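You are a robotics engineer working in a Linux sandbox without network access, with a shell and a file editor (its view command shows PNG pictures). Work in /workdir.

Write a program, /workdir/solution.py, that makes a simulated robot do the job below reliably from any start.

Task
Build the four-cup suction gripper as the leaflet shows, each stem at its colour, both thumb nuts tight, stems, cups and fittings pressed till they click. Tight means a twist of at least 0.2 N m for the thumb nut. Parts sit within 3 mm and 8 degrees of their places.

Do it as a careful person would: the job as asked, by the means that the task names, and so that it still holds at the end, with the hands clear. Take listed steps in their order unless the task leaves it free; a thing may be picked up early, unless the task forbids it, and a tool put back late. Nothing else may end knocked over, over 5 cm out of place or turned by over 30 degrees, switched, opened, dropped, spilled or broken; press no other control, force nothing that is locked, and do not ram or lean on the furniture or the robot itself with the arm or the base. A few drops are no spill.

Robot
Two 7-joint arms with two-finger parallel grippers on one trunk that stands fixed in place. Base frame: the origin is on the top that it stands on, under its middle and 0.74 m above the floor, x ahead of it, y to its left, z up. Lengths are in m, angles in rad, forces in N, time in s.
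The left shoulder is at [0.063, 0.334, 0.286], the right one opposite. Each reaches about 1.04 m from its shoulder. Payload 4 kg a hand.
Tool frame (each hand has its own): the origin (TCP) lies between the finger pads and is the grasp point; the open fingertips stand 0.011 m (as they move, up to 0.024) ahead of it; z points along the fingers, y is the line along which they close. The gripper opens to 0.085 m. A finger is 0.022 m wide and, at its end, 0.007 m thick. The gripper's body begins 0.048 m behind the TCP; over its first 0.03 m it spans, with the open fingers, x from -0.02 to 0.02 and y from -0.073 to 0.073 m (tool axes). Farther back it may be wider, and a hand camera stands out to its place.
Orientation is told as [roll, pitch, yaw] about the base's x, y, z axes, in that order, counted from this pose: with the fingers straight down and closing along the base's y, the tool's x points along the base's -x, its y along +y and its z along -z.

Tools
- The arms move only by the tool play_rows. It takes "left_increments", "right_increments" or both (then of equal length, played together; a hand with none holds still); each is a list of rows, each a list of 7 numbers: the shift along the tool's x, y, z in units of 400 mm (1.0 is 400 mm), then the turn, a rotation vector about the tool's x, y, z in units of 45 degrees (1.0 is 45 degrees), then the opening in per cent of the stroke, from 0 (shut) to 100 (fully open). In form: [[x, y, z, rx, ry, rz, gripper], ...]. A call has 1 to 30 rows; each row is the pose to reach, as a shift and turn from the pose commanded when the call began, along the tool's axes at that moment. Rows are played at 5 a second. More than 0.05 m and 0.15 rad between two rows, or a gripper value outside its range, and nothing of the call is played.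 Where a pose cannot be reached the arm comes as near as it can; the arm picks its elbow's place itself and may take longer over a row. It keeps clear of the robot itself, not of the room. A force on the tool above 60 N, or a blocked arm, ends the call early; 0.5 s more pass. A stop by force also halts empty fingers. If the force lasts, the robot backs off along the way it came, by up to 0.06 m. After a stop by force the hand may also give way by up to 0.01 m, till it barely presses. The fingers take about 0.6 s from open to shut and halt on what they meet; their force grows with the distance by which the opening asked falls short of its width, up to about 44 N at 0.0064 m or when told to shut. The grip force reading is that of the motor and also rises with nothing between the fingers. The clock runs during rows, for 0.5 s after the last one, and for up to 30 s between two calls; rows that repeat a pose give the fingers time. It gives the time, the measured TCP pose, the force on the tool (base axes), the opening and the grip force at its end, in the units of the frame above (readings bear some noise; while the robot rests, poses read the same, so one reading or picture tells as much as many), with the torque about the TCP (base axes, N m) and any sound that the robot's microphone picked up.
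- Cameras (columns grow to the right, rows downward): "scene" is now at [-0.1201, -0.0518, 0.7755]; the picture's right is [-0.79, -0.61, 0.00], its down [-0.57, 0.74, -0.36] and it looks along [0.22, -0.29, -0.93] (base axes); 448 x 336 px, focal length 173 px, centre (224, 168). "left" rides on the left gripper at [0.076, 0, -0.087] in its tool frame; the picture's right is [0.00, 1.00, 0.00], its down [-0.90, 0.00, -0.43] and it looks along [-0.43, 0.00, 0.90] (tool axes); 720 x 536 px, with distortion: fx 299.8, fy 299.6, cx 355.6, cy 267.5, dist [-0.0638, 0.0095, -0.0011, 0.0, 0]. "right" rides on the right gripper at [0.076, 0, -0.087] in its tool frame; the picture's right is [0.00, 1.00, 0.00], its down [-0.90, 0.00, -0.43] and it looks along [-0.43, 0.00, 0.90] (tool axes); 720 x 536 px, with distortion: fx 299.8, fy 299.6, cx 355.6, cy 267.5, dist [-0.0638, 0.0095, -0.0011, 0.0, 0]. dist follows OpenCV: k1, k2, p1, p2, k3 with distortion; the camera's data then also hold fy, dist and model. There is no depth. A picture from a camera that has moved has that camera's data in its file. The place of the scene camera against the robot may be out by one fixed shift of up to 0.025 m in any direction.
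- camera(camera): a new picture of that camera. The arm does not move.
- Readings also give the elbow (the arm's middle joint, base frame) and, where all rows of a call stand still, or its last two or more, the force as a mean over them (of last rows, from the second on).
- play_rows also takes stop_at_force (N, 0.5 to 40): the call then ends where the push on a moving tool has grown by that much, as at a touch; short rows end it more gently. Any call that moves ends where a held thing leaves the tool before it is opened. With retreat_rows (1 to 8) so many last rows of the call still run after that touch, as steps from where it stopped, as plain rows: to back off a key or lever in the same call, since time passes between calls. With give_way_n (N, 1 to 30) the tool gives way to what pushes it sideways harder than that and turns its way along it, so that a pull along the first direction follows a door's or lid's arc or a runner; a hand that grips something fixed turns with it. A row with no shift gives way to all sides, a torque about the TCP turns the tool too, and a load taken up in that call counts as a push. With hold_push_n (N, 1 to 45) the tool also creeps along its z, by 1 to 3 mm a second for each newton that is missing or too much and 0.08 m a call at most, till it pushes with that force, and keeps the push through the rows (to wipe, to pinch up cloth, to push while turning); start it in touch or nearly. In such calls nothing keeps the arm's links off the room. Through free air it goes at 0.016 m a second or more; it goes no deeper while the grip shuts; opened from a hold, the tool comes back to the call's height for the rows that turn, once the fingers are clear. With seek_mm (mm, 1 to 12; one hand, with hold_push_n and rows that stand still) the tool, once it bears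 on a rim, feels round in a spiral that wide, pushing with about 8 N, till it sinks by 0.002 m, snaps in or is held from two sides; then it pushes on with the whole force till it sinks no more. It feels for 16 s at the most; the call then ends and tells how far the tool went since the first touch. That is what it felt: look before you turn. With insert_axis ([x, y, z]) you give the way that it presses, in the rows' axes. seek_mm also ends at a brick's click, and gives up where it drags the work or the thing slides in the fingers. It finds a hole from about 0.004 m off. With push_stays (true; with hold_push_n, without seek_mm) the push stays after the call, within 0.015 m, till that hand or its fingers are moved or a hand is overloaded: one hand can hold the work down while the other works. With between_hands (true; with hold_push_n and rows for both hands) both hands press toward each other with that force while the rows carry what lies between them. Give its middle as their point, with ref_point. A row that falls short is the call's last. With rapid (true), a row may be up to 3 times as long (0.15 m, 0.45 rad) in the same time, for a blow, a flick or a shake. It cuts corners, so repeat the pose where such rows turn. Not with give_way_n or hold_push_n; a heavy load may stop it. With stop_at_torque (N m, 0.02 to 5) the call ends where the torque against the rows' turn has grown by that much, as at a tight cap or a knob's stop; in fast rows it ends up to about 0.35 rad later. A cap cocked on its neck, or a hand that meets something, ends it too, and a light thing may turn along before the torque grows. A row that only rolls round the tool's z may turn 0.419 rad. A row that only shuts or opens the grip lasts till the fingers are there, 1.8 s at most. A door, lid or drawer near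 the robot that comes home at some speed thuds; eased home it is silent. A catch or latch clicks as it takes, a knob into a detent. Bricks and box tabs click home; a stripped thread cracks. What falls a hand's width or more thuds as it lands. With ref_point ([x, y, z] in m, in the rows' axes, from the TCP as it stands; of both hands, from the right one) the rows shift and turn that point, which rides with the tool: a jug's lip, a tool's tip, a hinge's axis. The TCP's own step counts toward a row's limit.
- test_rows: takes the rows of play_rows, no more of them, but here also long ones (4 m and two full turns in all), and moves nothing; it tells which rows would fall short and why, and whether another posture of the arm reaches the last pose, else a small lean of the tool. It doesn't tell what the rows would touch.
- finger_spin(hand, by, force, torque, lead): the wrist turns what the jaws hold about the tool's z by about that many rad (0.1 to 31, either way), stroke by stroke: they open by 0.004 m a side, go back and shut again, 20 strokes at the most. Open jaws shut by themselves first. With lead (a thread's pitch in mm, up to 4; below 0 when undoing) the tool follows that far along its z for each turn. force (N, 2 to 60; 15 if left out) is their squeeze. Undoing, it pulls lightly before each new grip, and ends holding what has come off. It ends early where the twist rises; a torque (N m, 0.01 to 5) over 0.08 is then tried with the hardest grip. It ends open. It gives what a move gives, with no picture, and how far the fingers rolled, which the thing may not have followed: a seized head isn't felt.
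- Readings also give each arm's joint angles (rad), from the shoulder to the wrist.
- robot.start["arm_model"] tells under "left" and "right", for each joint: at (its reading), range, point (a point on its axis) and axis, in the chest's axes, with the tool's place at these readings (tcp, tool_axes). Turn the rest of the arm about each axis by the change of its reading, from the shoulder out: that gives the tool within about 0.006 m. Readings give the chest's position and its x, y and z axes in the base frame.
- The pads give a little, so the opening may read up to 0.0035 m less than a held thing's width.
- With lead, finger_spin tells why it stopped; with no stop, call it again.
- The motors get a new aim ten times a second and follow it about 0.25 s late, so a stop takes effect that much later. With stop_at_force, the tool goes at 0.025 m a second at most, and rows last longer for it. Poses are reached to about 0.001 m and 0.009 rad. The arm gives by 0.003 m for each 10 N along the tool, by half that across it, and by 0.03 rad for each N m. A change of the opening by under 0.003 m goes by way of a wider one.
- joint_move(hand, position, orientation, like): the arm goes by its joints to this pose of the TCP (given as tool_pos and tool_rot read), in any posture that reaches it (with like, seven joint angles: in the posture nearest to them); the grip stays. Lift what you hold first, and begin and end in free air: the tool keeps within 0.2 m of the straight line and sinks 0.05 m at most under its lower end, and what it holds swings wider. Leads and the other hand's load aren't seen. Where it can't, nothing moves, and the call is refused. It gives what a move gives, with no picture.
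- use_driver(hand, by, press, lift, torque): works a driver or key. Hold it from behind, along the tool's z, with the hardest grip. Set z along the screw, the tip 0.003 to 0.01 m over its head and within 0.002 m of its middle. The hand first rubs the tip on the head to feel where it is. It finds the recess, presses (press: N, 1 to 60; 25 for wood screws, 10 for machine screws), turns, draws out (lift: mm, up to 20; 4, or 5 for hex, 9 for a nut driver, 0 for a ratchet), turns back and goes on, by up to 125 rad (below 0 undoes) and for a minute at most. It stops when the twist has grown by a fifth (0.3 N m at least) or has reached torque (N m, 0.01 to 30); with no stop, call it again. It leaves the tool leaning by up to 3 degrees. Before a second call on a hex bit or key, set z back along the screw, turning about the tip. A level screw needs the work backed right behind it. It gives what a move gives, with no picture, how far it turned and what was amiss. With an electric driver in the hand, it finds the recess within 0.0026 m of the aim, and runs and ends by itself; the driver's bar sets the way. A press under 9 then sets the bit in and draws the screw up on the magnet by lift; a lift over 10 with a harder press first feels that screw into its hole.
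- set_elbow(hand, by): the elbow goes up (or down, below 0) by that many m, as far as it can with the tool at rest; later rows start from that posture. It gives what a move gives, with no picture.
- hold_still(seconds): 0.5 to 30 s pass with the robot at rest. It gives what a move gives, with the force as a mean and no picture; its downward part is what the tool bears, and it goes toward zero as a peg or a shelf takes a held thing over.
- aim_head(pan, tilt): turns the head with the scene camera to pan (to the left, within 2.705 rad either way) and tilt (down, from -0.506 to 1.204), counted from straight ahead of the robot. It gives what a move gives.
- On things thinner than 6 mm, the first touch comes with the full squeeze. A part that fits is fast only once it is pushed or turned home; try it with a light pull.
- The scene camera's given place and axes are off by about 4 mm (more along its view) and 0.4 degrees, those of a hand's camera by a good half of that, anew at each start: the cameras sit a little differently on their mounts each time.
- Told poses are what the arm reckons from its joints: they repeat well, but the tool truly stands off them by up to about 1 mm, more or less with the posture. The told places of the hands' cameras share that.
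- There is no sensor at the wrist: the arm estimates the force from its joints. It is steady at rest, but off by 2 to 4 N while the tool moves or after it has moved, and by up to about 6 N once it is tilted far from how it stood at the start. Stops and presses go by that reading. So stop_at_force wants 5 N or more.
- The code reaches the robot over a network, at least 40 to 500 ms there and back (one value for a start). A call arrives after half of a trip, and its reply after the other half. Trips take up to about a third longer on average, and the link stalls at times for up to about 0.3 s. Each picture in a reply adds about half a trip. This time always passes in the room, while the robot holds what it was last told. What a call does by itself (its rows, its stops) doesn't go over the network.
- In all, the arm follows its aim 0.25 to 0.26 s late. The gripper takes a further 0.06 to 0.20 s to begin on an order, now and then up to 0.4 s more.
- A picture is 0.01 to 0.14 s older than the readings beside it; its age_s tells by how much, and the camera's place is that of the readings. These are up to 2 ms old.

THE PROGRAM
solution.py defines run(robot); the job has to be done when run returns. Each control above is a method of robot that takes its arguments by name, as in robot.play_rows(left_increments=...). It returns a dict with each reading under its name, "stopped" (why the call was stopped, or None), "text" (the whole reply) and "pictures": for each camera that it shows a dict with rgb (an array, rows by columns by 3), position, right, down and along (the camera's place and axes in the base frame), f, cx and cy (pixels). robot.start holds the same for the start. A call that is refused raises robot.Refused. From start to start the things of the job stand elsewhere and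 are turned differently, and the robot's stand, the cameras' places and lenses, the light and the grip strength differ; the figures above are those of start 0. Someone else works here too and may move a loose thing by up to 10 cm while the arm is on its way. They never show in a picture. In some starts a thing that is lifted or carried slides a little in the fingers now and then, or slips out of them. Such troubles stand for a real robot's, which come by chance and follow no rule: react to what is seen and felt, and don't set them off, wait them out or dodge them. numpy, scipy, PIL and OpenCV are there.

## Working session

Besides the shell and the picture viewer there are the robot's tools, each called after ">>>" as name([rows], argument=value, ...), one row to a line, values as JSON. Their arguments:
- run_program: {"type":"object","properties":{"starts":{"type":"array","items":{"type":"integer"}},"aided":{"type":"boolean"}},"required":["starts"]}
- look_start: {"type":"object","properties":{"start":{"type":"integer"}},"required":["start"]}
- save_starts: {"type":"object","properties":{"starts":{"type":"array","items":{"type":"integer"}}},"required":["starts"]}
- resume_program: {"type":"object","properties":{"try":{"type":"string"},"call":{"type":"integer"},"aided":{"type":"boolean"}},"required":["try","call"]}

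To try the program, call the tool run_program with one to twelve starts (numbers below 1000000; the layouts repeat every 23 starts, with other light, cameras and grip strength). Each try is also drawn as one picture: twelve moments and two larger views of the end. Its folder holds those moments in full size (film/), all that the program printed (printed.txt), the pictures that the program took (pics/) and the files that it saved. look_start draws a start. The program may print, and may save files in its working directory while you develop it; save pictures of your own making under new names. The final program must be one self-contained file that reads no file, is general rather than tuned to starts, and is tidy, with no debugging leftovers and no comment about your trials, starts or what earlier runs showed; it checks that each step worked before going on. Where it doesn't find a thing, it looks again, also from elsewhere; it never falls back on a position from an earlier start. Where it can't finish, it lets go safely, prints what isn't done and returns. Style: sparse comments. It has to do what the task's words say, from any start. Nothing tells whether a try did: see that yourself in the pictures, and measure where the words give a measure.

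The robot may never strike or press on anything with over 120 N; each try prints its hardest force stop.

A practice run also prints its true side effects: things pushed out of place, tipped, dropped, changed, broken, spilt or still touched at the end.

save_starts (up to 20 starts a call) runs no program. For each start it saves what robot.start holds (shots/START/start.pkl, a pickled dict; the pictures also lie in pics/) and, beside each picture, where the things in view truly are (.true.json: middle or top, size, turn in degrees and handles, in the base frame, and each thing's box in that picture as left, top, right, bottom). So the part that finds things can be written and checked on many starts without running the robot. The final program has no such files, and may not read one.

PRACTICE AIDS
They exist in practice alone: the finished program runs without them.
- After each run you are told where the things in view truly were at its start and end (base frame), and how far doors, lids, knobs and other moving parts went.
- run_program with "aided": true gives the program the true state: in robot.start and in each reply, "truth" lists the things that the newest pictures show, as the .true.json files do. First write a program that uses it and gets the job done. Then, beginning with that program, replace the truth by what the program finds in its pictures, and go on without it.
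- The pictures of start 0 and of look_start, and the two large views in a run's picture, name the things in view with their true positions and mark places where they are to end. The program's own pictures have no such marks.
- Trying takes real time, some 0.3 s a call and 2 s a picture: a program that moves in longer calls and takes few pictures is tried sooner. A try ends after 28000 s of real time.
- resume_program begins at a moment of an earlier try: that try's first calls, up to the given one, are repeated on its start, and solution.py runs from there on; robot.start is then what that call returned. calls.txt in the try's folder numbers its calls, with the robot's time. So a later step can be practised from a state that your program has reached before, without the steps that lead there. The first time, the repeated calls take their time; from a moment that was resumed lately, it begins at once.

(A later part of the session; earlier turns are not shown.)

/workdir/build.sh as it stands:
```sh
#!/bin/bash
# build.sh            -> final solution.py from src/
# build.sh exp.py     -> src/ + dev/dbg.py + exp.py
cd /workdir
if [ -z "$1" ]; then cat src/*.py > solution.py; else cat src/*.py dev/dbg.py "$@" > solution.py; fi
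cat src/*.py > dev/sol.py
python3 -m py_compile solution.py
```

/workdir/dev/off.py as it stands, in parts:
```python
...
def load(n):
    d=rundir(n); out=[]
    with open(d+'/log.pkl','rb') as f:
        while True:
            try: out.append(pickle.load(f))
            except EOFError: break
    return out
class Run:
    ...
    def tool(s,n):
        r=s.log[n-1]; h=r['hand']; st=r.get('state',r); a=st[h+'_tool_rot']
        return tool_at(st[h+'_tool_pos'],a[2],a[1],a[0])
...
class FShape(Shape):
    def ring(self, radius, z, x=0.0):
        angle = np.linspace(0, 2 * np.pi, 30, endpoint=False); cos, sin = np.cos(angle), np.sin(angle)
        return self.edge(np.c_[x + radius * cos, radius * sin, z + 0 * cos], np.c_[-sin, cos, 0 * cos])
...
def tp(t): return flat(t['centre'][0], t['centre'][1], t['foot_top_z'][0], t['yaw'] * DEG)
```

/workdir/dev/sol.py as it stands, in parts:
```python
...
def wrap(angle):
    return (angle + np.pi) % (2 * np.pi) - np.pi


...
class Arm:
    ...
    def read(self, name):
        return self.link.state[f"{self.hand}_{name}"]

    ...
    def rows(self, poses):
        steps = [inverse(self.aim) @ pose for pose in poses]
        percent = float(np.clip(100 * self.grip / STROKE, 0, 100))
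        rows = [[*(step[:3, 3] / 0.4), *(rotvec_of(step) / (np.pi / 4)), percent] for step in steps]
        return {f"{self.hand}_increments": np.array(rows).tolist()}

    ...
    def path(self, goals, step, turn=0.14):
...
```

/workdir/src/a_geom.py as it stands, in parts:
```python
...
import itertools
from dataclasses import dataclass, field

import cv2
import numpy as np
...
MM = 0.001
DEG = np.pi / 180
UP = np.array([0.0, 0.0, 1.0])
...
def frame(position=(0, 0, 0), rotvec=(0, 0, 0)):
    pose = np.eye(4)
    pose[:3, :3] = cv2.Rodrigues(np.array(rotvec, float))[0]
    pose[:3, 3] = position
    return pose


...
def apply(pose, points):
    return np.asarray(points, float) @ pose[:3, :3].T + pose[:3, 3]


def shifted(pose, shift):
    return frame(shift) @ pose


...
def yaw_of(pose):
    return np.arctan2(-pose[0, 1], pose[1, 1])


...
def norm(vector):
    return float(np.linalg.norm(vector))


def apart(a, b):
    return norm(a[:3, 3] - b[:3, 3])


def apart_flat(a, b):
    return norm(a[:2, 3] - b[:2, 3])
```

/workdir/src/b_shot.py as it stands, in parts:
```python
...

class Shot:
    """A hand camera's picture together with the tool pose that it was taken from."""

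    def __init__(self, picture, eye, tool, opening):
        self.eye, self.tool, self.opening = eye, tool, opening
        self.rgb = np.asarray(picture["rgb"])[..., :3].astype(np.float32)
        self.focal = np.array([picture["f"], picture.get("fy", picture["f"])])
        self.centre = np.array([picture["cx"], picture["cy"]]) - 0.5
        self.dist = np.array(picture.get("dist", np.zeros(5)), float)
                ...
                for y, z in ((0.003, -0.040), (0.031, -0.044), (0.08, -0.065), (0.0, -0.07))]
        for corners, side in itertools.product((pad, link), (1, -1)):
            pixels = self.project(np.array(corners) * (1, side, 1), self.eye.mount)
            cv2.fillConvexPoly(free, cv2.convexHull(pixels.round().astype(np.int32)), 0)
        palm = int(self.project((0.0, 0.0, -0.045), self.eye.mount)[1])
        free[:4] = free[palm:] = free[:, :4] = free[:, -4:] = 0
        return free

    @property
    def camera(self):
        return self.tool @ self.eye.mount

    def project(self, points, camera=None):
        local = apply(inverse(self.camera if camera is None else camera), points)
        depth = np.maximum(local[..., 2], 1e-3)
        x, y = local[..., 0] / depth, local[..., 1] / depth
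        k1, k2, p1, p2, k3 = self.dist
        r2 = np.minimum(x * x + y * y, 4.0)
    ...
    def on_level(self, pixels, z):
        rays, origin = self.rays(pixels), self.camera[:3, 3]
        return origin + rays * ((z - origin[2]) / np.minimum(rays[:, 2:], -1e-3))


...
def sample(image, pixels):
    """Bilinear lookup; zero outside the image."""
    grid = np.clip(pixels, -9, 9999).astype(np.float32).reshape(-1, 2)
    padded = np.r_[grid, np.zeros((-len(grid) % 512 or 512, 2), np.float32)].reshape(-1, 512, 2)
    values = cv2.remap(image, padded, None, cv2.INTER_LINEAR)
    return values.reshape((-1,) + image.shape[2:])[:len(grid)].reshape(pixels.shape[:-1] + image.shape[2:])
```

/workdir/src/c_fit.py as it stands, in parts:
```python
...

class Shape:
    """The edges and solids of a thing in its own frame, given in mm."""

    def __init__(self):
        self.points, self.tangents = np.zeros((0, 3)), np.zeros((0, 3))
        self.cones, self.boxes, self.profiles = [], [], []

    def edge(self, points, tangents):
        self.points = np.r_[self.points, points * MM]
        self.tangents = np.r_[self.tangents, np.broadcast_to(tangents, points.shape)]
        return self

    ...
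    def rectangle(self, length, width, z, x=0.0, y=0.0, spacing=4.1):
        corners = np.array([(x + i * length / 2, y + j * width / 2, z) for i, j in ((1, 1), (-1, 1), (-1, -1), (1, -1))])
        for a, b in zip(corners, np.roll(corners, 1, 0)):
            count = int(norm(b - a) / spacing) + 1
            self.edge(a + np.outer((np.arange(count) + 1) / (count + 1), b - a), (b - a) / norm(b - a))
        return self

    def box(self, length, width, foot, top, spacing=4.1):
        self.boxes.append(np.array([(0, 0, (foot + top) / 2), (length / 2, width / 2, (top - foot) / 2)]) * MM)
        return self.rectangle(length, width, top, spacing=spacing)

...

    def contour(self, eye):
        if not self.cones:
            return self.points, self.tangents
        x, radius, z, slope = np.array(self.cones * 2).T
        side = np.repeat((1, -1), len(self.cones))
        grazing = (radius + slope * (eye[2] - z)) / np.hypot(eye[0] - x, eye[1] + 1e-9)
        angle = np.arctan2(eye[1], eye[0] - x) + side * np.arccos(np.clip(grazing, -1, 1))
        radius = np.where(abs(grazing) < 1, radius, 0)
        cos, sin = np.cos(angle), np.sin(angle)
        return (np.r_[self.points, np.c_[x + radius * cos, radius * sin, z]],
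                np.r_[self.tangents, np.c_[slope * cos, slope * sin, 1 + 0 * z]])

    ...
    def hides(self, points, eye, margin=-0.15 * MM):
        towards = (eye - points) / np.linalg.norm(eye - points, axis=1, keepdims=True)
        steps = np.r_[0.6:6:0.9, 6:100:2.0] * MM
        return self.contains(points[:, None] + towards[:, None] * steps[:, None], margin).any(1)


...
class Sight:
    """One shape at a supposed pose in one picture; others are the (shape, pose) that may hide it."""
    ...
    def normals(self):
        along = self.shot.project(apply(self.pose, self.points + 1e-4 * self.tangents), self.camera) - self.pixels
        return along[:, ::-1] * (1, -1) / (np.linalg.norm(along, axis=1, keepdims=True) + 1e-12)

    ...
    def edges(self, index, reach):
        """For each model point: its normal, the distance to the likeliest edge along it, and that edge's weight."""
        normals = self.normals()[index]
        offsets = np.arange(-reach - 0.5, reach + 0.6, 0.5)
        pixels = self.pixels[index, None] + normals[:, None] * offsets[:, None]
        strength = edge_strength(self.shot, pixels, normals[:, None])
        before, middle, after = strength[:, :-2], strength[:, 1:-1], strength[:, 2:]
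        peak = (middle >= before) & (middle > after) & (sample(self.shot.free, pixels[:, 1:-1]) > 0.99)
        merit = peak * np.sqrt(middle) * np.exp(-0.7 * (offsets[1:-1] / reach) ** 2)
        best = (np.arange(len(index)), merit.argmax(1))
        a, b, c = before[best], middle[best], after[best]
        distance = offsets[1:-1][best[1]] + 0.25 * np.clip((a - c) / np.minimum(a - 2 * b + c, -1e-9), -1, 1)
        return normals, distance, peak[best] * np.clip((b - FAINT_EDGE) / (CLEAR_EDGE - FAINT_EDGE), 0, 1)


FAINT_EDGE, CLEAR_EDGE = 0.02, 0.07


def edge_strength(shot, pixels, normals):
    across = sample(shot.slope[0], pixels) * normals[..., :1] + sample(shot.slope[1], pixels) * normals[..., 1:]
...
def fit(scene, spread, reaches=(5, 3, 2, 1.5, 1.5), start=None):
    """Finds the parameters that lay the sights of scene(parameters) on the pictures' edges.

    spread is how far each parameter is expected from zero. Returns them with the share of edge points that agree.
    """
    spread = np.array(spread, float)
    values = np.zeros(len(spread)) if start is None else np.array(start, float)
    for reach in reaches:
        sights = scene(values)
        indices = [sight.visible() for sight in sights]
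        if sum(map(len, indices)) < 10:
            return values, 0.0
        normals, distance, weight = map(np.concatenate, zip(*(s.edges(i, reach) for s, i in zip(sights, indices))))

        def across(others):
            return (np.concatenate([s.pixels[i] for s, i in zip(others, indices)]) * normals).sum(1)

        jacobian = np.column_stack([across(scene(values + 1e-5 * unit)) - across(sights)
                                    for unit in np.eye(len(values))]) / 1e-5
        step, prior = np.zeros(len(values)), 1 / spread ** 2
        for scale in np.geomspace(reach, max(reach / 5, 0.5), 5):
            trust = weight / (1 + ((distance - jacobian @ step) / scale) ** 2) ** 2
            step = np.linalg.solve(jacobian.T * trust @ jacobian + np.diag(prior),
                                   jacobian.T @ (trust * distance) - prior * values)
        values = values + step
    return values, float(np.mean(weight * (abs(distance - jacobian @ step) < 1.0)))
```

View /tmp/m.png

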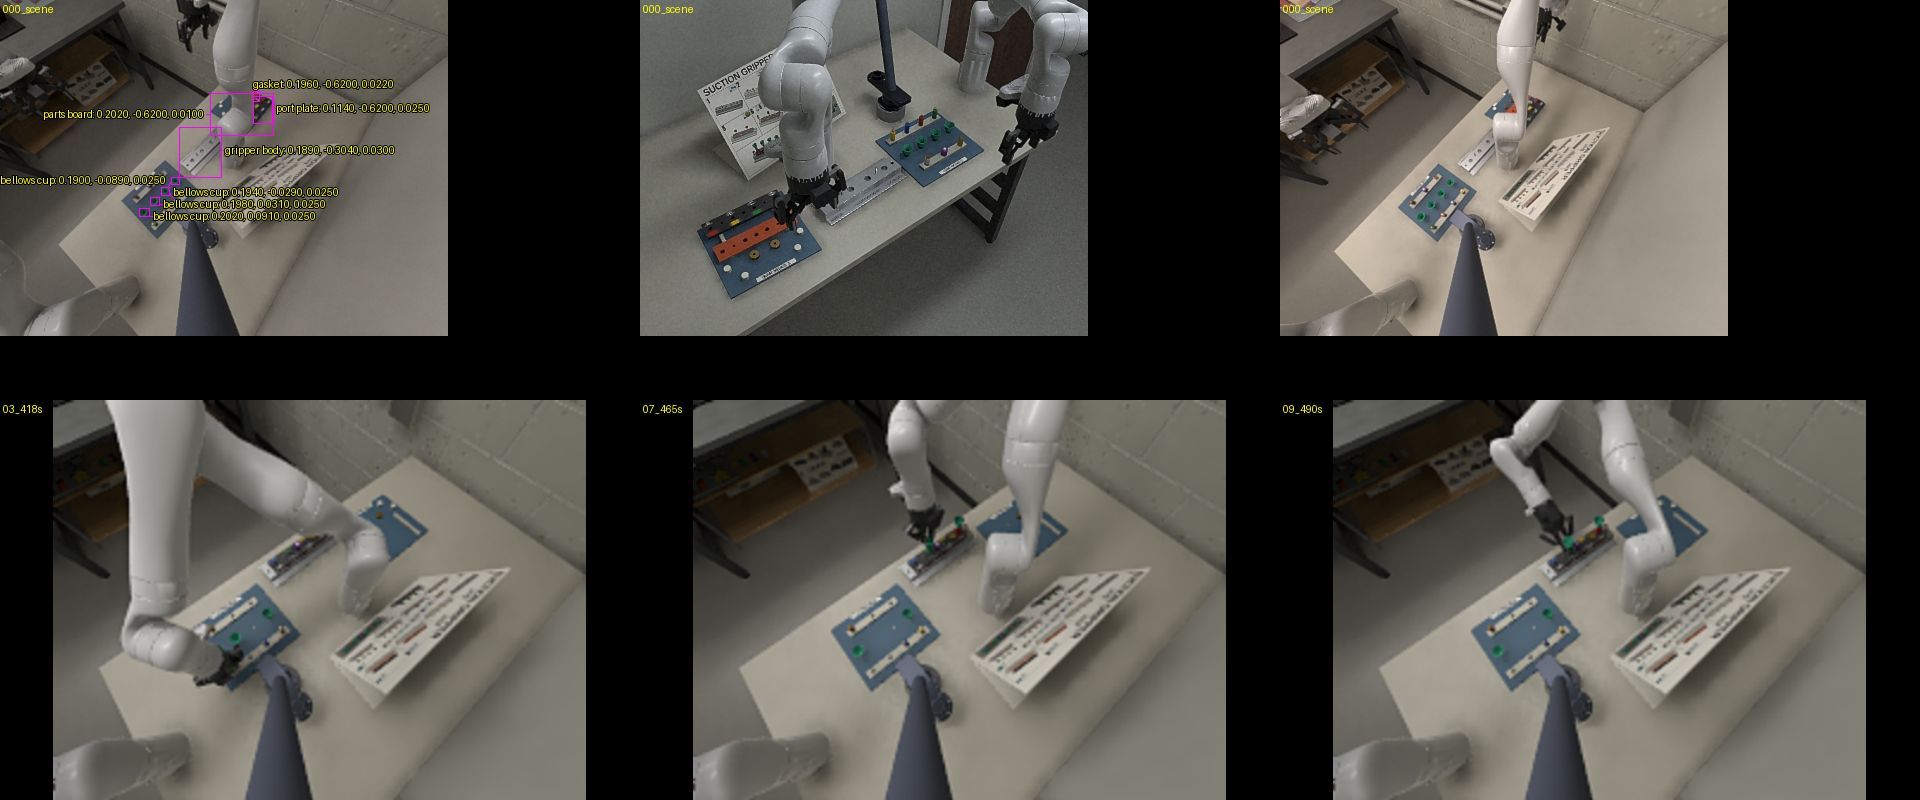

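```bash
cd /workdir && cp -r src /workdir/dev/src_old && python3 - <<'E'
import re
p='src/a_geom.py'; s=open(p).read()
s=s.replace("from dataclasses import dataclass, field\n","from dataclasses import dataclass, field\nfrom functools import cached_property\n")
s=s.replace('''def apart(a, b):''','''def unit(vectors):
    return vectors / (np.linalg.norm(vectors, axis=-1, keepdims=True) + 1e-12)


def ramp(values, low, high):
    return np.clip((values - low) / (high - low), 0, 1)


def tilt_of(pose):
    return np.arccos(np.clip(pose[2, 2], -1, 1))


def nudged(pose, pivot, values):
    """The pose shifted by values[:3] and turned by values[3:] about a point of its own, along the outer axes."""
    point = apply(pose, pivot)
    return frame(point + values[:3], values[3:]) @ shifted(pose, -point)


def apart(a, b):''')
open(p,'w').write(s)

p='src/b_shot.py'; s=open(p).read()
s=s.replace('''class Shot:''','''# hue and its leeway in degrees, least saturation
COLOURS = {"red": (0, 9, 0.45), "orange": (16, 10, 0.45), "brass": (40, 11, 0.28), "yellow": (48, 9, 0.55),
           "green": (139, 13, 0.4), "teal": (164, 11, 0.42), "blue": (222, 9, 0.55), "purple": (270, 22, 0.28),
           "slate": (208, 12, 0.25), "vivid": (0, 180, 0.45)}
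FAINT_EDGE, CLEAR_EDGE = 0.02, 0.07


class Shot:''')
s=s.replace('''    @property
    def camera(self):''','''    @cached_property
    def hsv(self):
        """Hue, saturation and value, taking the pale table top as white."""
        value = self.smooth.max(2)
        pale = (self.smooth.min(2) > 0.72 * value) & (value > 0.6 * np.percentile(value, 95))
        white = np.median(self.smooth[pale], 0) if pale.sum() > 500 else np.percentile(value, 95) + 1
        return cv2.split(cv2.cvtColor((self.smooth / white).astype(np.float32), cv2.COLOR_RGB2HSV))

    def coloured(self, colour):
        hue, saturation, value = self.hsv
        if colour == "pale":
            return ramp(saturation, 0.26, 0.16) * ramp(value, 0.3, 0.5)
        if colour == "dark":
            return ramp(saturation, 0.35, 0.25) * ramp(value, 0.65, 0.5)
        middle, leeway, least = COLOURS[colour]
        return (ramp(abs((hue - middle + 180) % 360 - 180), leeway + 4, leeway - 2)
                * ramp(saturation, least - 0.08, least + 0.04) * ramp(value, 0.1, 0.2))

    def edge_field(self, blur):
        """Thinned edges as vectors of twice their angle, spread by blur pixels."""
        x, y = self.slope
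        xx, yy, xy = (x * x).sum(2), (y * y).sum(2), (x * y).sum(2)
        strength = np.sqrt(xx + yy)
        weight = ramp(strength, FAINT_EDGE, CLEAR_EDGE) * (strength > 0.8 * cv2.dilate(strength, None)) * self.free
        vectors = np.dstack([xx - yy, 2 * xy]) * (weight / (xx + yy + 1e-9))[..., None]
        return cv2.GaussianBlur(vectors, (0, 0), blur) * 1.3 * blur

    @property
    def camera(self):''')
open(p,'w').write(s)

p='src/c_fit.py'; s=open(p).read()
s=s.replace('''FAINT_EDGE, CLEAR_EDGE = 0.02, 0.07


''','')
s=s.replace("np.clip((b - FAINT_EDGE) / (CLEAR_EDGE - FAINT_EDGE), 0, 1)","ramp(b, FAINT_EDGE, CLEAR_EDGE)")
s=s.replace('''"""The edges and solids of a thing in its own frame, given in mm."""''','''"""The edges, solids and colours of a thing in its own frame, given in mm."""''')
s=s.replace('''        self.cones, self.boxes, self.profiles = [], [], []
''','''        self.skin, self.colours = np.zeros((0, 3)), np.zeros(0, object)
        self.cones, self.boxes, self.profiles = [], [], []
''')
a=s.index("    def box("); b=s.index("    def contour(")
s=s[:a]+'''    def cover(self, points, colour):
        self.skin = np.r_[self.skin, np.array(points) * MM]
        self.colours = np.r_[self.colours, [colour] * len(points)]

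    def box(self, length, width, foot, top, colour, x=0.0, y=0.0, spacing=4.1):
        self.boxes.append(np.array([(x, y, (foot + top) / 2), (length / 2, width / 2, (top - foot) / 2)]) * MM)
        along, across = (np.linspace(-size / 2, size / 2, int(size / 1.4) + 2) for size in (length, width))
        self.cover(list(itertools.product(x + along, y + across, [top])), colour)
        return self.rectangle(length, width, top, x, y, spacing)

    def turned(self, profile, colour="", x=0.0):
        """A solid of revolution from (radius, z) pairs, foot first; only its outline counts as an edge."""
        profile = np.array(profile, float)
        self.profiles.append((x * MM, profile * MM))
        closed = np.r_[profile[:1] * (0, 1), profile, profile[-1:] * (0, 1)]
        for a, b in zip(closed, closed[1:]):
            count = int((b[1] - a[1]) / 1.3)
            self.cones += [(x * MM, *((a + (b - a) * (k + 0.5) / count) * MM), (b[0] - a[0]) / (b[1] - a[1]))
                           for k in range(count)]
            self.cover([(x + radius * np.cos(angle), radius * np.sin(angle), z)
                        for radius, z in np.linspace(a, b, int(norm(b - a) / 1.4) + 2)
                        for angle in np.linspace(0, 2 * np.pi, int(4.5 * radius) + 1, endpoint=False)], colour)
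        return self

    @property
    def round(self):
        return not self.boxes

    @cached_property
    def middle(self):
        return UP * self.skin[:, 2].max() / 2

    @cached_property
    def radius(self):
        return np.linalg.norm(self.skin - self.middle, axis=1).max()

    @cached_property
    def aspects(self):
        """For each elevation of the eye: samples of the edges in sight, and of each colour with its weight."""
        edges, patches = [], {colour: [] for colour in sorted(set(self.colours) - {""})}
        for elevation in ELEVATIONS if self.round else ELEVATIONS[-1:]:
            eye = self.middle + 0.25 * np.array([np.cos(elevation), 0, np.sin(elevation)])
            points, tangents = self.contour(eye)
            edges.append(some(np.c_[points, tangents][~self.hides(points, eye)], 36 if self.round else 120))
            for colour, samples in patches.items():
                skin = some(self.skin[self.colours == colour], 300)
                seen = skin[~self.hides(skin, eye)]
                weight = np.sqrt(len(seen) * np.mean(self.colours == colour))
                samples.append(np.c_[some(seen if len(seen) else skin, 18), np.full(18, weight)])
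        return np.array(edges, np.float32), {colour: np.array(patch, np.float32) for colour, patch in patches.items()}

'''+s[b:]
s=s.replace('''class Shape:''','''ELEVATIONS = np.arange(-85, 90, 10) * DEG
RANDOM = np.random.default_rng(0)


def some(rows, count):
    return rows[np.resize(RANDOM.permutation(len(rows)), count)]


class Shape:''')
s=s.replace("towards = (eye - points) / np.linalg.norm(eye - points, axis=1, keepdims=True)","towards = unit(eye - points)")
s=s.replace("return along[:, ::-1] * (1, -1) / (np.linalg.norm(along, axis=1, keepdims=True) + 1e-12)","return unit(along[:, ::-1] * (1, -1))")
s=s.replace("1e-5 * unit)) - across(sights)\n                                    for unit in","1e-5 * axis)) - across(sights)\n                                    for axis in")
open(p,'w').write(s)
E
cat > src/d_kit.py <<'E'


# ---------------------------------------------------------------- the kit (mm; x runs from AIR IN to EXHAUST)

PORTS = (-96, -32, 32, 96)
STUDS = (-64, 64)
AIR_IN, EXHAUST = -128, 128
FLANGE_TOP, BODY_TOP, GASKET_TOP, PLATE_TOP, STUD_TOP = 8, 34, 38, 48, 61
BODY_WIDTH, POCKET_DEPTH = 54, 14
BOARD_TOP, RACK_TOP = 8, 20
SPIGOT, SHOULDER = 9, 45
MARK_Y = -18


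def body_shape():
    shape = Shape().box(284, BODY_WIDTH, 0, BODY_TOP, "pale").box(283, 103, 0, FLANGE_TOP, "", spacing=8.2)
    for x in PORTS:
        shape.ring(10, BODY_TOP, x)
    for x in (AIR_IN, EXHAUST):
        shape.ring(5.25, BODY_TOP, x)
    for x in STUDS:
        shape.turned([(3, BODY_TOP), (3, STUD_TOP - 1)], x=x).ring(3, STUD_TOP - 1, x)
    return shape


def board_shape(racks, pegs=()):
    shape = Shape().box(260, 240, 0, BOARD_TOP, "slate", spacing=8.2)
    for length, width, x, y in racks:
        shape.box(length, width, BOARD_TOP, RACK_TOP, "pale", x, y, spacing=8.2)
    for x in pegs:
        shape.box(5, 5, BOARD_TOP, RACK_TOP, "", x, 8, spacing=8.2)
    return shape


def sheet_shape(thickness, port_radius, colour):
    shape = Shape().box(228, 52, 0, thickness, colour)
    for x in (0, *PORTS):
        shape.ring(port_radius, thickness, x)
    for x in STUDS:
        shape.ring(3.4, thickness, x)
    return shape


def plate_shape():
    shape = sheet_shape(10, 5.1, "dark")
    for x in PORTS:
        shape.box(25.3, 12.3, 9, 10.2, "vivid", x, MARK_Y, spacing=2.3)
    return shape


def round_shape(sections, rings):
    shape = Shape()
    for colour, profile in sections:
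        shape.turned(profile, colour)
    for radius, z in rings:
        shape.ring(radius, z)
    return shape


def fitting_shape(sections, rings):
    return round_shape([("", [(4, 0), (4.8, 0.9), (4.8, SPIGOT + 0.4)])] + sections, [(4.8, 0.7)] + rings)


@dataclass(frozen=True, eq=False)
class Kind:
    name: str
    shape: Shape
    height: float
    width: float    # where the fingers hold it
    tips: float     # height of the fingertips over its foot
    stands: float   # height of its foot in the kit


BODY = body_shape()
SHEET_BOARD = board_shape([(10, 142, x, 47) for x in (-80, 80)])
RACK_BOARD = board_shape([(180, 24, 0, -65), (220, 24, 0, 80)], pegs=(-90, -30, 30, 90))
GASKET = Kind("gasket", sheet_shape(4, 5.95, "orange"), 4, 52, -3, RACK_TOP)
PLATE = Kind("port plate", plate_shape(), 10, 52, 0.5, RACK_TOP)
PLUG = Kind("filter plug", round_shape(
    [("pale", [(8, 0), (8.9, 0.8), (8.9, 13.2), (8, 14)])],
    [(8.9, 0.7), (8.9, 13.3)]), 14, 18, 6.5, BOARD_TOP)
NUT = Kind("thumb nut", round_shape(
    [("brass", [(7, 0), (7, 4), (12.1, 4), (12.1, 15)])],
    [(7, 0), (12.1, 4.2), (12.1, 14.9), (3.5, 15)]), 15, 24.5, 4, BOARD_TOP)
COUPLER = Kind("hose coupler", fitting_shape(
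    [("brass", [(8.6, 9), (8.6, 16)]), ("pale", [(8, 15.6), (8, 37.5)]), ("orange", [(7.5, 37.1), (7.5, 39.5)])],
    [(8, 16), (7.5, 39.5), (4, 39.5)]), 40, 16, 26, RACK_TOP - SPIGOT)
SENSOR = Kind("vacuum sensor", fitting_shape(
    [("purple", [(10.3, 9), (10.3, 32.5)]), ("pale", [(3.8, 32.1), (3.8, 34.6)])],
    [(10.3, 9.2), (10.3, 32.5), (3.8, 34.6)]), 35, 21, 16, RACK_TOP - SPIGOT)
SILENCER = Kind("brass silencer", fitting_shape(
    [("brass", [(8.6, 9), (8.6, 15), (7.8, 15), (6.2, 42.2)])],
    [(6.2, 42.2)]), 43, 14.5, 26, RACK_TOP - SPIGOT)
STEMS = {colour: Kind(f"{colour} stem", fitting_shape(
    [(colour, [(7.9, 9), (7.9, 44.4)]), ("brass", [(3.4, 44), (3.4, 52)])],
    [(7.9, 9.3), (7.9, 44.4), (3.4, 52)]), 53, 16, 33, RACK_TOP - SPIGOT)
    for colour in ("red", "yellow", "green", "blue")}
CUP = Kind("bellows cup", round_shape(
    [("teal", [(8.2, 0), (8.2, 11), (13.3, 16), (10, 20), (14.3, 24), (11, 27.5), (17, 33.9)])],
    [(8.2, 0), (13.3, 16), (14.3, 24), (17, 33.9)]), 34, 34, 12, BOARD_TOP)
E
cat > src/f_find.py <<'E'


# ---------------------------------------------------------------- finding things

STANDING = np.array([3 * MM, 3 * MM, 0, 0, 0, 0.03])
LOOSE = np.array([3 * MM, 3 * MM, 3 * MM, 0.15, 0.15, 0.15])


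class Evidence:
    """Scores many poses of one shape at once by the colours and edges in some pictures."""

    def __init__(self, shape, shots, others=()):
        self.shape, self.shots = shape, shots
        self.masks = [{colour: shot.coloured(colour) for colour in shape.aspects[1]} for shot in shots]
        self.free = [shot.free.copy() for shot in shots]
        for (shot, free), (other, pose) in itertools.product(zip(shots, self.free), others):
            pixels = shot.project(apply(pose, other.skin[::7]))
            if other.round and abs(pixels).max() < 2000:
                cv2.fillConvexPoly(free, cv2.convexHull(pixels.round().astype(np.int32)), 0)
        self.blur(1.2)

    def blur(self, pixels):
        self.fields = [shot.edge_field(pixels) for shot in self.shots]

    def facing(self, poses, shot):
        """The poses' axes, those of a round shape turned to face the camera, and the aspect that each shows."""
        axes = poses[:, :3, :3].transpose(0, 2, 1)
        if not self.shape.round:
            return axes, np.zeros(len(poses), int)
        towards = unit(shot.camera[:3, 3] - poses[:, :3, 3] - self.shape.middle @ axes)
        side = unit(np.cross(axes[:, 2], towards))
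        elevation = np.arcsin((axes[:, 2] * towards).sum(1).clip(-1, 1))
        aspect = abs(elevation[:, None] - ELEVATIONS).argmin(1)
        return np.stack([np.cross(side, axes[:, 2]), side, axes[:, 2]], 1), aspect

    def shares(self, poses):
        """The share of edges and the share of colour that agree, for each pose."""
        edges, patches = self.shape.aspects
        total = sum(patch[:, :, 3].sum(1) for patch in patches.values()) + 1e-9
        agree, seen = np.zeros((2, 2, len(poses)))
        for shot, free, field_, masks in zip(self.shots, self.free, self.fields, self.masks):
            axes, aspect = self.facing(poses, shot)
            points = edges[aspect, :, :3] @ axes + poses[:, None, :3, 3]
            pixels = shot.project(points)
            x, y = np.moveaxis(unit(shot.project(points + MM * edges[aspect, :, 3:] @ axes) - pixels), -1, 0)
            vectors, weight = sample(field_, pixels), sample(free, pixels) / edges.shape[1]
            agree[0] += (weight * np.clip(vectors[..., 0] * (y * y - x * x) - vectors[..., 1] * 2 * x * y, 0, 1)).sum(1)
            seen[0] += weight.sum(1)
            for colour, patch in patches.items():
                pixels = shot.project(patch[aspect, :, :3] * (0.9, 0.9, 1) @ axes + poses[:, None, :3, 3]
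                                      if self.shape.round else patch[aspect, :, :3] @ axes + poses[:, None, :3, 3])
                weight = sample(free, pixels) * patch[aspect, :, 3] / total[aspect, None]
                agree[1] += (weight * sample(masks[colour], pixels)).sum(1)
                seen[1] += weight.sum(1)
        return agree / (seen + 0.2)

    def score(self, poses):
        edges, colour = self.shares(poses)
        return (edges + 0.2) * (colour + 0.1)

    def guesses(self, count, level):
        """Random poses that put a point of the shape on a pixel of its colour, near an edge."""
        poses = []
        for shot, free, field_, masks in zip(self.shots, self.free, self.fields, self.masks):
            colour = min(masks, key=lambda name: masks[name].sum() / np.sum(self.shape.colours == name))
            busy = cv2.dilate(np.linalg.norm(field_, axis=2), np.ones((11, 11))) > 0.25
            pixels = np.argwhere(masks[colour] * free * busy > 0.5)[:, ::-1]
            if not len(pixels):
                continue
            angles = np.c_[RANDOM.uniform(-np.pi, np.pi, count), np.zeros((count, 2))]
            if level is None and self.shape.round:
                angles[:, 1] = np.where(RANDOM.random(count) < 0.6, RANDOM.choice((0, 1, 1, 1, 2), count) * np.pi / 2,
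                                        RANDOM.uniform(0, np.pi, count))
            elif level is None:
                angles[:, 1:] = RANDOM.normal(0, (0.1, 0.25), (count, 2))
            guess = np.tile(np.eye(4), (count, 1, 1))
            guess[:, :3, :3] = Rotation.from_euler("ZYX", angles).as_matrix()
            anchor = np.einsum("nij,nj->ni", guess[:, :3, :3], some(self.shape.skin[self.shape.colours == colour], count))
            height = RANDOM.gamma(2, 0.018, (count, 1)) if level is None else level + anchor[:, 2:]
            guess[:, :3, 3] = shot.on_level(some(pixels, count), height) - anchor
            poses.append(guess)
        return np.concatenate(poses) if poses else np.zeros((0, 4, 4))

    def jittered(self, poses, size, freedom):
        steps = RANDOM.normal(0, size, (len(poses), 6)) * RANDOM.uniform(0.2, 1, (len(poses), 1)) * (freedom > 0)
        moved = poses.copy()
        moved[:, :3, :3] = Rotation.from_rotvec(1.5 * steps[:, 3:] / self.shape.radius).as_matrix() @ poses[:, :3, :3]
        moved[:, :3, 3] += steps[:, :3] + (poses - moved)[:, :3, :3] @ self.shape.middle
        return moved

    def best(self, poses, scores, count):
        """The best poses, only one of any that are nearly the same."""
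        order = np.argsort(-scores)[:30 * count]
        ends = np.c_[poses[order, :3, 3], poses[order, :3] @ (0.1 * (not self.shape.round), 0, 0.03, 1)]
        near = np.linalg.norm
        chosen = []
        for k in range(len(order)):
            if len(chosen) < count and (not chosen or near(ends[chosen] - ends[k], axis=1).min() > 9 * MM):
                chosen.append(k)
        return poses[order[chosen]], scores[order[chosen]]

    def search(self, centre, radius, level=None):
        """Likely poses within the radius of the centre; with a level, only those that stand upright on it."""
        self.blur(4)
        poses = self.guesses(2500 if level is not None and self.shape.round else 12000, level)
        poses = poses[np.linalg.norm(poses[:, :2, 3] - centre[:2], axis=1) < radius]
        if not len(poses):
            return []
        scores = np.concatenate([self.score(batch) for batch in np.array_split(poses, len(poses) // 2000 + 1)])
        for blur, count, size in ((4, 120, 5 * MM), (2.2, 40, 2.5 * MM), (1.2, 16, 1.2 * MM)):
            self.blur(blur)
            poses, _ = self.best(poses, scores, count)
            for _ in range(6 if level is not None else 10):
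                trials = self.jittered(np.repeat(poses, 12, 0), size, LOOSE if level is None else STANDING)
                trials[::12] = poses
                scores = self.score(trials).reshape(-1, 12)
                poses, scores = trials[12 * np.arange(len(poses)) + scores.argmax(1)], scores.max(1)
        return list(self.best(poses, scores, 8)[0])


def refine(shape, pose, shots, spread, others=(), reaches=(5, 3, 2, 1.5)):
    """The pose laid on the pictures' edges, and the share of its edges that agree."""
    free = np.eye(6)[spread > 0]

    def moved(values):
        return nudged(pose, shape.middle, values @ free)

    near = [(other, at) for other, at in others if apart(at, pose) < shape.radius + other.radius + 0.04]
    values, share = fit(lambda v: [Sight(shot, shape, moved(v), near) for shot in shots], spread[spread > 0], reaches)
    return moved(values), share


def find(shape, shots, centre, radius, level=None, others=()):
    """Distinct (merit, pose) of a shape in the pictures, best first."""
    evidence, found = Evidence(shape, shots, others), []
    for guess in evidence.search(np.asarray(centre), radius, level):
        pose, edges = refine(shape, guess, shots, LOOSE if level is None else STANDING, others, (3, 2, 1.5))
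        coarse, colour = evidence.shares(pose[None])[:, 0]
        found.append(((edges + coarse) / 2 * min(1, colour + 0.3), pose))
    found.sort(key=lambda entry: -entry[0])
    middles = [apply(pose, shape.middle) for _, pose in found]
    return [entry for k, entry in enumerate(found) if all(norm(middles[k] - m) > 12 * MM for m in middles[:k])]
E
./build.sh && cat > /tmp/t1.py <<'E'
import sys,time; sys.path.insert(0,'/workdir/dev')
from off import *
names={PLUG:'filter plug',NUT:'thumb nut',GASKET:'gasket',PLATE:'port plate',COUPLER:'hose coupler',SENSOR:'vacuum sensor',SILENCER:'brass silencer',CUP:'bellows cup',**{k:c+' cup stem' for c,k in STEMS.items()}}
for st in map(int,sys.argv[1:]):
    R=Run((19,st)); T=sum((R.log[k-1]['truth'] for k in (4,12,14,16)),[])
    def show(name,shape,ks,c,level):
        t0=time.time(); f=find(shape,[R.shot(k) for k in ks],c,0.22,level)
        tr=[tp(t) for t in T if t['name']==name]
        print(st,f'{name:16} {time.time()-t0:.1f}s',' '.join(f"{m:.2f}/{min([apart_flat(p,t) for t in tr] or [0])*1000:.1f}"+('' if shape.round else f'/{yaw_of(p)/DEG:.0f}') for m,p in f[:6]))
    for kind,n in names.items():
        one=kind in (PLUG,NUT,GASKET,PLATE)
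        show(n,kind.shape,(4,6) if one else (14,16),(0.2,-0.62) if one else (0.2,0),kind.stands*MM)
    show('gripper body',BODY,(12,),(0.2,-0.3),0); show('b1',SHEET_BOARD,(4,6),(0.2,-0.62),0); show('b2',RACK_BOARD,(14,16),(0.2,0),0)
E
python3 /tmp/t1.py 24
```

```text
24 filter plug      0.7s 0.72/1.5 0.44/2.6 0.41/2.7 0.40/2.7 0.31/92.1 0.22/109.4
24 thumb nut        0.5s 0.47/3.1 0.39/3.3 0.14/122.5
24 gasket           1.8s 0.45/0.9/-93 0.29/29.8/87 0.29/34.2/87
24 port plate       1.7s 0.43/1.5/86 0.37/64.8/86 0.32/64.6/86 0.24/31.8/-93 0.21/30.5/-93
24 hose coupler     0.7s 0.38/1.2 0.13/160.9 0.13/178.0
24 vacuum sensor    0.5s 0.44/3.6 0.12/17.0 0.10/17.8
24 brass silencer   0.5s 0.45/3.9 0.33/218.5 0.15/141.3 0.14/150.2 0.10/154.7 0.07/194.6
24 bellows cup      0.5s 0.52/0.0 0.49/0.0 0.48/0.0 0.48/0.0 0.09/0.0 0.07/0.0
24 red cup stem     0.4s 0.38/4.8
24 yellow cup stem  0.5s 0.40/3.3 0.30/217.7 0.20/180.8 0.19/122.2 0.16/57.9
24 green cup stem   0.5s 0.33/6.6 0.08/99.6 0.07/184.6 0.07/191.2
24 blue cup stem    0.4s 0.33/2.2
24 gripper body     0.7s 0.52/2.7/97 0.41/66.1/-83 0.34/22.2/-83 0.33/34.4/97 0.19/210.1/-103 0.18/192.9/-73
24 b1               1.9s 0.23/0.0/87 0.18/0.0/87 0.16/0.0/87 0.15/0.0/-3 0.12/0.0/-2 0.10/0.0/97
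24 b2               1.9s 0.42/0.0/86 0.33/0.0/86 0.28/0.0/86 0.28/0.0/86 0.27/0.0/86 0.23/0.0/-94
```

```bash
cd /workdir
grep -h -i -E "fall short|would|reach" runs/00[2-7]*/printed.txt | cut -c1-420 | sort | uniq | head -12; cat > /tmp/k.py <<'E'
import sys; sys.path.insert(0,'/workdir/dev')
from off import *
st=pickle.load(open('shots/8/start.pkl','rb')); m=st['arm_model']['right']; P=np.array(m['point']); print(P, m['tcp'], m['range']); print([norm(P[i]-P[j]) for i,j in ((1,3),(3,5))], norm(P[5]-m['tcp']), st.keys())
sh=P[1]+st['chest position']
seen=set()
for run in (9,15,16,18,(19,26)):
    R=Run(run)
    for r in R.log:
        if r['name']!='play_rows' or r['hand']!='right': continue
        T=R.tool(r['n']); w=apply(T,(0,0,-norm(P[5]-m['tcp'])))-sh; D=norm(w); rho=norm(w[:2])
        out=np.pi/2-np.arccos(np.clip((.314**2+D*D-.421**2)/(2*.314*D),-1,1))+np.arctan2(w[2],rho); lean=np.arctan2(T[:2,2]@w[:2]/rho,-T[2,2])
        Rm=T[:3,:3]@np.diag([-1,1,-1]); yaw=np.arctan2(Rm[1,0]-Rm[0,1],Rm[0,0]+Rm[1,1])
        key=(tuple((T[:3,3]/.06).round()),round(yaw),round(lean*2))
        if key in seen or (out-lean)>0.55: continue
        seen.add(key); print(run,r['n'],T[:3,3].round(3),f'D {D:.3f} bend {out-lean:.2f} twist {wrap(yaw-np.arctan2(w[1],w[0])-np.pi):.2f}',r['right_joint angles'])
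E
python3 /tmp/k.py
```

```text
test [0.11, -0.03, 0.055] [0.   0.   1.57] every row is in reach
test [0.11, -0.03, 0.055] [0.  0.  0.8] every row is in reach
test [0.11, -0.03, 0.055] [0.  0.  2.4] every row is in reach
test [0.11, -0.03, 0.055] [0. 0. 0.] right hand would fall short: row 1 (row 1: the arm would meet the robot's body; short by 0.02 m and 0.297 rad; another posture of the arm reaches the last pose)
test [0.11, 0.03, 0.055] [0.   0.   1.57] every row is in reach
test [0.11, 0.03, 0.055] [0.  0.  0.8] every row is in reach
test [0.11, 0.03, 0.055] [0.  0.  2.4] every row is in reach
test [0.11, 0.03, 0.055] [0. 0. 0.] right hand would fall short: row 1 (row 1: the arm would meet the robot's body; short by 0.037 m and 0.471 rad; another posture of the arm reaches the last pose)
test [0.11, 0.1, 0.055] [0.   0.   1.57] every row is in reach
test [0.11, 0.1, 0.055] [0.  0.  0.8] right hand would fall short: row 1 (row 1: the arm would meet the robot's body; short by 0.006 m and 0.035 rad; another posture of the arm reaches the last pose)
test [0.11, 0.1, 0.055] [0.  0.  2.4] every row is in reach
test [0.11, 0.1, 0.055] [0. 0. 0.] right hand would fall short: row 1 (row 1: the arm would meet the robot's body; short by 0.067 m and 0.628 rad; another posture of the arm reaches the last pose)
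[[ 0.06   -0.33   -0.1283]
 [ 0.058  -0.335   0.    ]
 [ 0.1371 -0.3742  0.1911]
 [ 0.2227 -0.4027  0.3812]
 [ 0.372  -0.5358  0.3223]
 [ 0.4459 -0.6057  0.2928]
 [ 0.4461 -0.6059  0.1253]] [0.4462, -0.6061, -0.0167] [[-3.05433, 3.05433], [-2.19911, 2.19911], [-3.05433, 3.05433], [0.03491, 2.53073], [-3.05433, 3.05433], [-2.04204, 2.04204], [-3.05433, 3.05433]]
[0.4207407990675494, 0.31439115763647046] 0.3095004038769578 dict_keys(['stopped', 'text', 'clock', 'left_tool_pos', 'left_tool_rot', 'left_ft_force', 'left_torque', 'left_opening', 'left_grip_force', 'left_joint angles', 'left_elbow', 'right_tool_pos', 'right_tool_rot', 'right_ft_force', 'right_torque', 'right_opening', 'right_grip_force', 'right_joint angles', 'right_elbow', 'chest position', 'chest axes', 'head pan, tilt', 'pictures', 'arm_model'])
9 3 [ 0.16 -0.62  0.1 ] D 0.327 bend 0.52 twist 1.23 [-1.405, 0.37, -0.206, 2.244, 0.148, 0.539, 1.086]
9 17 [ 0.29  -0.545  0.072] D 0.328 bend 0.44 twist 0.73 [-0.948, 0.464, -0.25, 2.248, 0.251, 0.457, 0.496]
9 19 [ 0.29  -0.547  0.039] D 0.321 bend 0.32 twist 0.74 [-0.902, 0.555, -0.187, 2.272, 0.297, 0.339, 0.461]
9 25 [ 0.317 -0.406  0.094] D 0.294 bend 0.46 twist 0.28 [-0.538, 0.335, -0.304, 2.361, 0.216, 0.471, 0.065]
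9 27 [ 0.317 -0.406  0.067] D 0.285 bend 0.34 twist 0.28 [-0.496, 0.422, -0.258, 2.393, 0.305, 0.358, -0.019]
9 28 [ 0.318 -0.406  0.067] D 0.285 bend 0.34 twist 0.27 [-0.494, 0.422, -0.257, 2.393, 0.302, 0.358, -0.026]
9 35 [ 0.248 -0.515  0.071] D 0.279 bend 0.34 twist 0.76 [-0.965, 0.396, -0.225, 2.407, 0.241, 0.36, 0.529]
9 37 [ 0.246 -0.516  0.039] D 0.269 bend 0.20 twist 0.77 [-0.895, 0.503, -0.136, 2.438, 0.298, 0.216, 0.485]
9 43 [ 0.316 -0.342  0.094] D 0.285 bend 0.44 twist 0.03 [-0.33, 0.323, -0.344, 2.396, 0.25, 0.454, -0.216]
9 45 [ 0.316 -0.342  0.067] D 0.274 bend 0.32 twist 0.02 [-0.257, 0.405, -0.26, 2.431, 0.321, 0.333, -0.293]
9 46 [ 0.317 -0.342  0.067] D 0.273 bend 0.31 twist 0.04 [-0.272, 0.407, -0.272, 2.433, 0.319, 0.328, -0.276]
9 53 [ 0.195 -0.619  0.073] D 0.330 bend 0.45 twist -0.46 [-1.082, 0.445, 0.068, 2.244, -0.065, 0.454, -0.377]
9 61 [ 0.316 -0.31   0.104] D 0.288 bend 0.48 twist -1.67 [0.087, 0.264, 0.017, 2.396, -0.012, 0.478, -1.628]
9 63 [ 0.316 -0.311  0.08 ] D 0.276 bend 0.36 twist -1.68 [0.105, 0.337, 0.03, 2.435, -0.002, 0.36, -1.644]
9 73 [ 0.113 -0.62   0.079] D 0.308 bend 0.43 twist -0.20 [-1.271, 0.396, 0.152, 2.314, -0.131, 0.442, -0.045]
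15 5 [ 0.266 -0.071  0.061] D 0.347 bend 0.44 twist -0.91 [0.185, 0.796, -1.056, 2.19, 1.042, 0.806, -1.948]
15 26 [0.266 0.    0.05 ] D 0.402 bend 0.52 twist -1.01 [0.382, 0.855, -0.965, 2.011, 0.983, 0.84, -1.93]
15 29 [ 0.317 -0.31   0.117] D 0.296 bend 0.55 twist -0.10 [-0.892, 0.7, -1.422, 2.34, 0.92, 0.929, -1.157]
15 32 [ 0.316 -0.31   0.087] D 0.283 bend 0.41 twist -0.10 [-0.805, 0.745, -1.299, 2.384, 1.047, 0.853, -1.258]
15 34 [ 0.316 -0.31   0.079] D 0.280 bend 0.38 twist -0.10 [-0.785, 0.757, -1.267, 2.395, 1.08, 0.833, -1.283]
15 47 [0.123 0.03  0.065] D 0.381 bend 0.52 twist -1.40 [0.808, 0.721, -0.859, 2.082, 0.846, 0.735, -2.225]
15 52 [ 0.318 -0.406  0.104] D 0.299 bend 0.50 twist 0.27 [-1.211, 0.75, -1.375, 2.327, 0.986, 0.929, -0.829]
15 66 [ 0.194 -0.03   0.092] D 0.353 bend 0.54 twist -1.15 [0.482, 0.609, -0.925, 2.171, 0.756, 0.724, -1.927]
15 68 [ 0.194 -0.03   0.043] D 0.341 bend 0.38 twist -1.15 [0.607, 0.693, -0.754, 2.217, 0.911, 0.583, -2.058]
16 34 [ 0.194 -0.03   0.088] D 0.354 bend 0.53 twist -1.15 [0.49, 0.623, -0.923, 2.173, 0.778, 0.726, -1.95]
(19, 26) 5 [ 0.18  -0.56   0.119] D 0.292 bend 0.55 twist -0.49 [-0.593, 0.241, 0.604, 2.382, -0.264, 0.572, -0.162]
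(19, 26) 34 [ 0.246 -0.587  0.073] D 0.330 bend 0.45 twist 0.92 [-1.112, 0.459, -0.216, 2.239, 0.22, 0.466, 0.717]
(19, 26) 52 [0.122 0.03  0.065] D 0.382 bend 0.52 twist -1.40 [1.056, 0.588, -0.469, 2.089, 0.482, 0.572, -1.871]
```

```bash
cd /workdir && cat runs/019_start2[457]/printed.txt | cut -c1-250; python3 - <<'E'
import pickle,glob,numpy as np
np.set_printoptions(precision=3,suppress=True)
S=[pickle.load(open(f,'rb')) for f in glob.glob('shots/*/start.pkl')]
for k in ('left_tool_pos','right_tool_pos','left_tool_rot','right_tool_rot','right_joint angles','left_joint angles'):
    a=np.array([s[k] for s in S]); print(k,a.min(0),a.max(0))
E
grep -h -E "hold_push|torque'" runs/012*/trace.txt runs/013*/trace.txt | cut -c1-230 | (head -4; tail -4); grep -h -B2 -A1 snap runs/018*/trace.txt | cut -c1-200 | head -30
```

```text
filter plug 23 None thud 0.0 [-0.002  0.    -0.02 ] 0
thumb nut 39 stopped in row 10 (right hand): the held thing left the tool; the commanded pose is now the measured one thud 0.0 [-0.003  -0.06   -0.0195] 0
no bellows cup
gasket 31 None None 0.0521 [ 0.     0.    -0.005] 0
gasket 31 stopped in row 2 (right hand): the held thing left the tool; the commanded pose is now the measured one None 0.0 [ 0.    0.   -0.02] 0
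hose coupler 46 None None 0.0 [ 0.022  0.004 -0.027] 119
no bellows cup
left_tool_pos [ 0.369 -0.087  0.255] [ 0.581 -0.     0.357]
right_tool_pos [ 0.171 -0.782  0.253] [ 0.452 -0.457  0.357]
left_tool_rot [-0.003 -0.002 -0.002] [0.002 0.002 0.002]
right_tool_rot [-0.002 -0.002 -0.003] [0.002 0.001 0.007]
right_joint angles [-1.019 -0.108 -0.382  1.37  -0.22   1.204 -2.627] [ 0.379  0.45   0.986  1.794 -0.01   1.456 -1.695]
left_joint angles [ 0.55   0.387 -0.36   0.424 -0.099  1.244  2.119] [0.922 0.939 0.166 1.478 0.215 1.84  2.503]
#11 155.1 r  {'hold_push_n': 5, 'stop_at_torque': 0.3} p[316.2, -373.9, 82.2] r[0.0, 0.0, 1.136] F[-2.7, -0.8, 4.6] T[0.07, 0.04, 0.09] o0.0256 g31.5 
#3 227.6 r finger_spin {'by': 20, 'lead': 1.0, 'torque': 0.3} p[316.7, -373.6, 80.1] r[0.011, -0.001, -1.213] F[-0.8, 0.7, -0.1] T[-0.18, 0.08, -0.1] o0.038 g0.0 {'fingers rolled': 16.93, 'strokes': 6}
#5 299.8 r finger_spin {'by': 20, 'lead': 1.0, 'torque': 0.3} p[316.5, -373.3, 78.4] r[0.002, -0.005, -1.21] F[-1.6, 0.7, 0.2] T[-0.27, -0.11, -0.12] o0.0384 g0.1 {'fingers rolled': 15.708, 'strokes': 6}
#7 327.2 r finger_spin {'by': 20, 'lead': 1.0, 'torque': 0.3} p[315.8, -372.7, 78.1] r[0.0, -0.004, -0.71] F[-1.8, -0.9, -0.7] T[0.05, -0.06, -0.12] o0.0376 g0.1 {'stopped': 'the twist at the wrist rose to the torque asked for', '
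#30 493.6 r   p[328.6, -277.6, 83.5] r[0.003, -0.902, 3.131] F[0.3, 1.4, -0.7] T[-0.43, 0.74, 0.15] o0.0163 g31.6 
#31 494.5 r   p[328.7, -277.5, 83.4] r[0.003, -0.902, 3.131] F[0.9, 1.3, 1.4] T[-0.42, 0.8, 0.18] o0.0163 g31.8 
#32 495.5 r   p[328.4, -277.5, 82.5] r[0.004, -0.901, 3.138] F[1.3, 0.2, 2.7] T[-0.41, 0.83, 0.01] o0.0163 g32.1 {'heard': 'snap'}
   [('green cup stem', [0.316, -0.277, 0.066], [0.04, 0.093], 0)]
```

```bash
cd /workdir && ls -la src && wc -l src/*
```

```text
total 52
drwxr-xr-x 2 agent agent 4096 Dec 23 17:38 .
drwxr-xr-x 9 agent agent 4096 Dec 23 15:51 ..
-rw-r--r-- 1 agent agent 2224 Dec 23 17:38 a_geom.py
-rw-r--r-- 1 agent agent 5763 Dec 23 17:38 b_shot.py
-rw-r--r-- 1 agent agent 9476 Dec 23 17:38 c_fit.py
-rw-r--r-- 1 agent agent 3821 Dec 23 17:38 d_kit.py
-rw-r--r-- 1 agent agent 4741 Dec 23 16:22 e_arm.py
-rw-r--r-- 1 agent agent 8087 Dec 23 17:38 f_find.py
  102 src/a_geom.py
  118 src/b_shot.py
  191 src/c_fit.py
  100 src/d_kit.py
  118 src/e_arm.py
  142 src/f_find.py
  771 total
```

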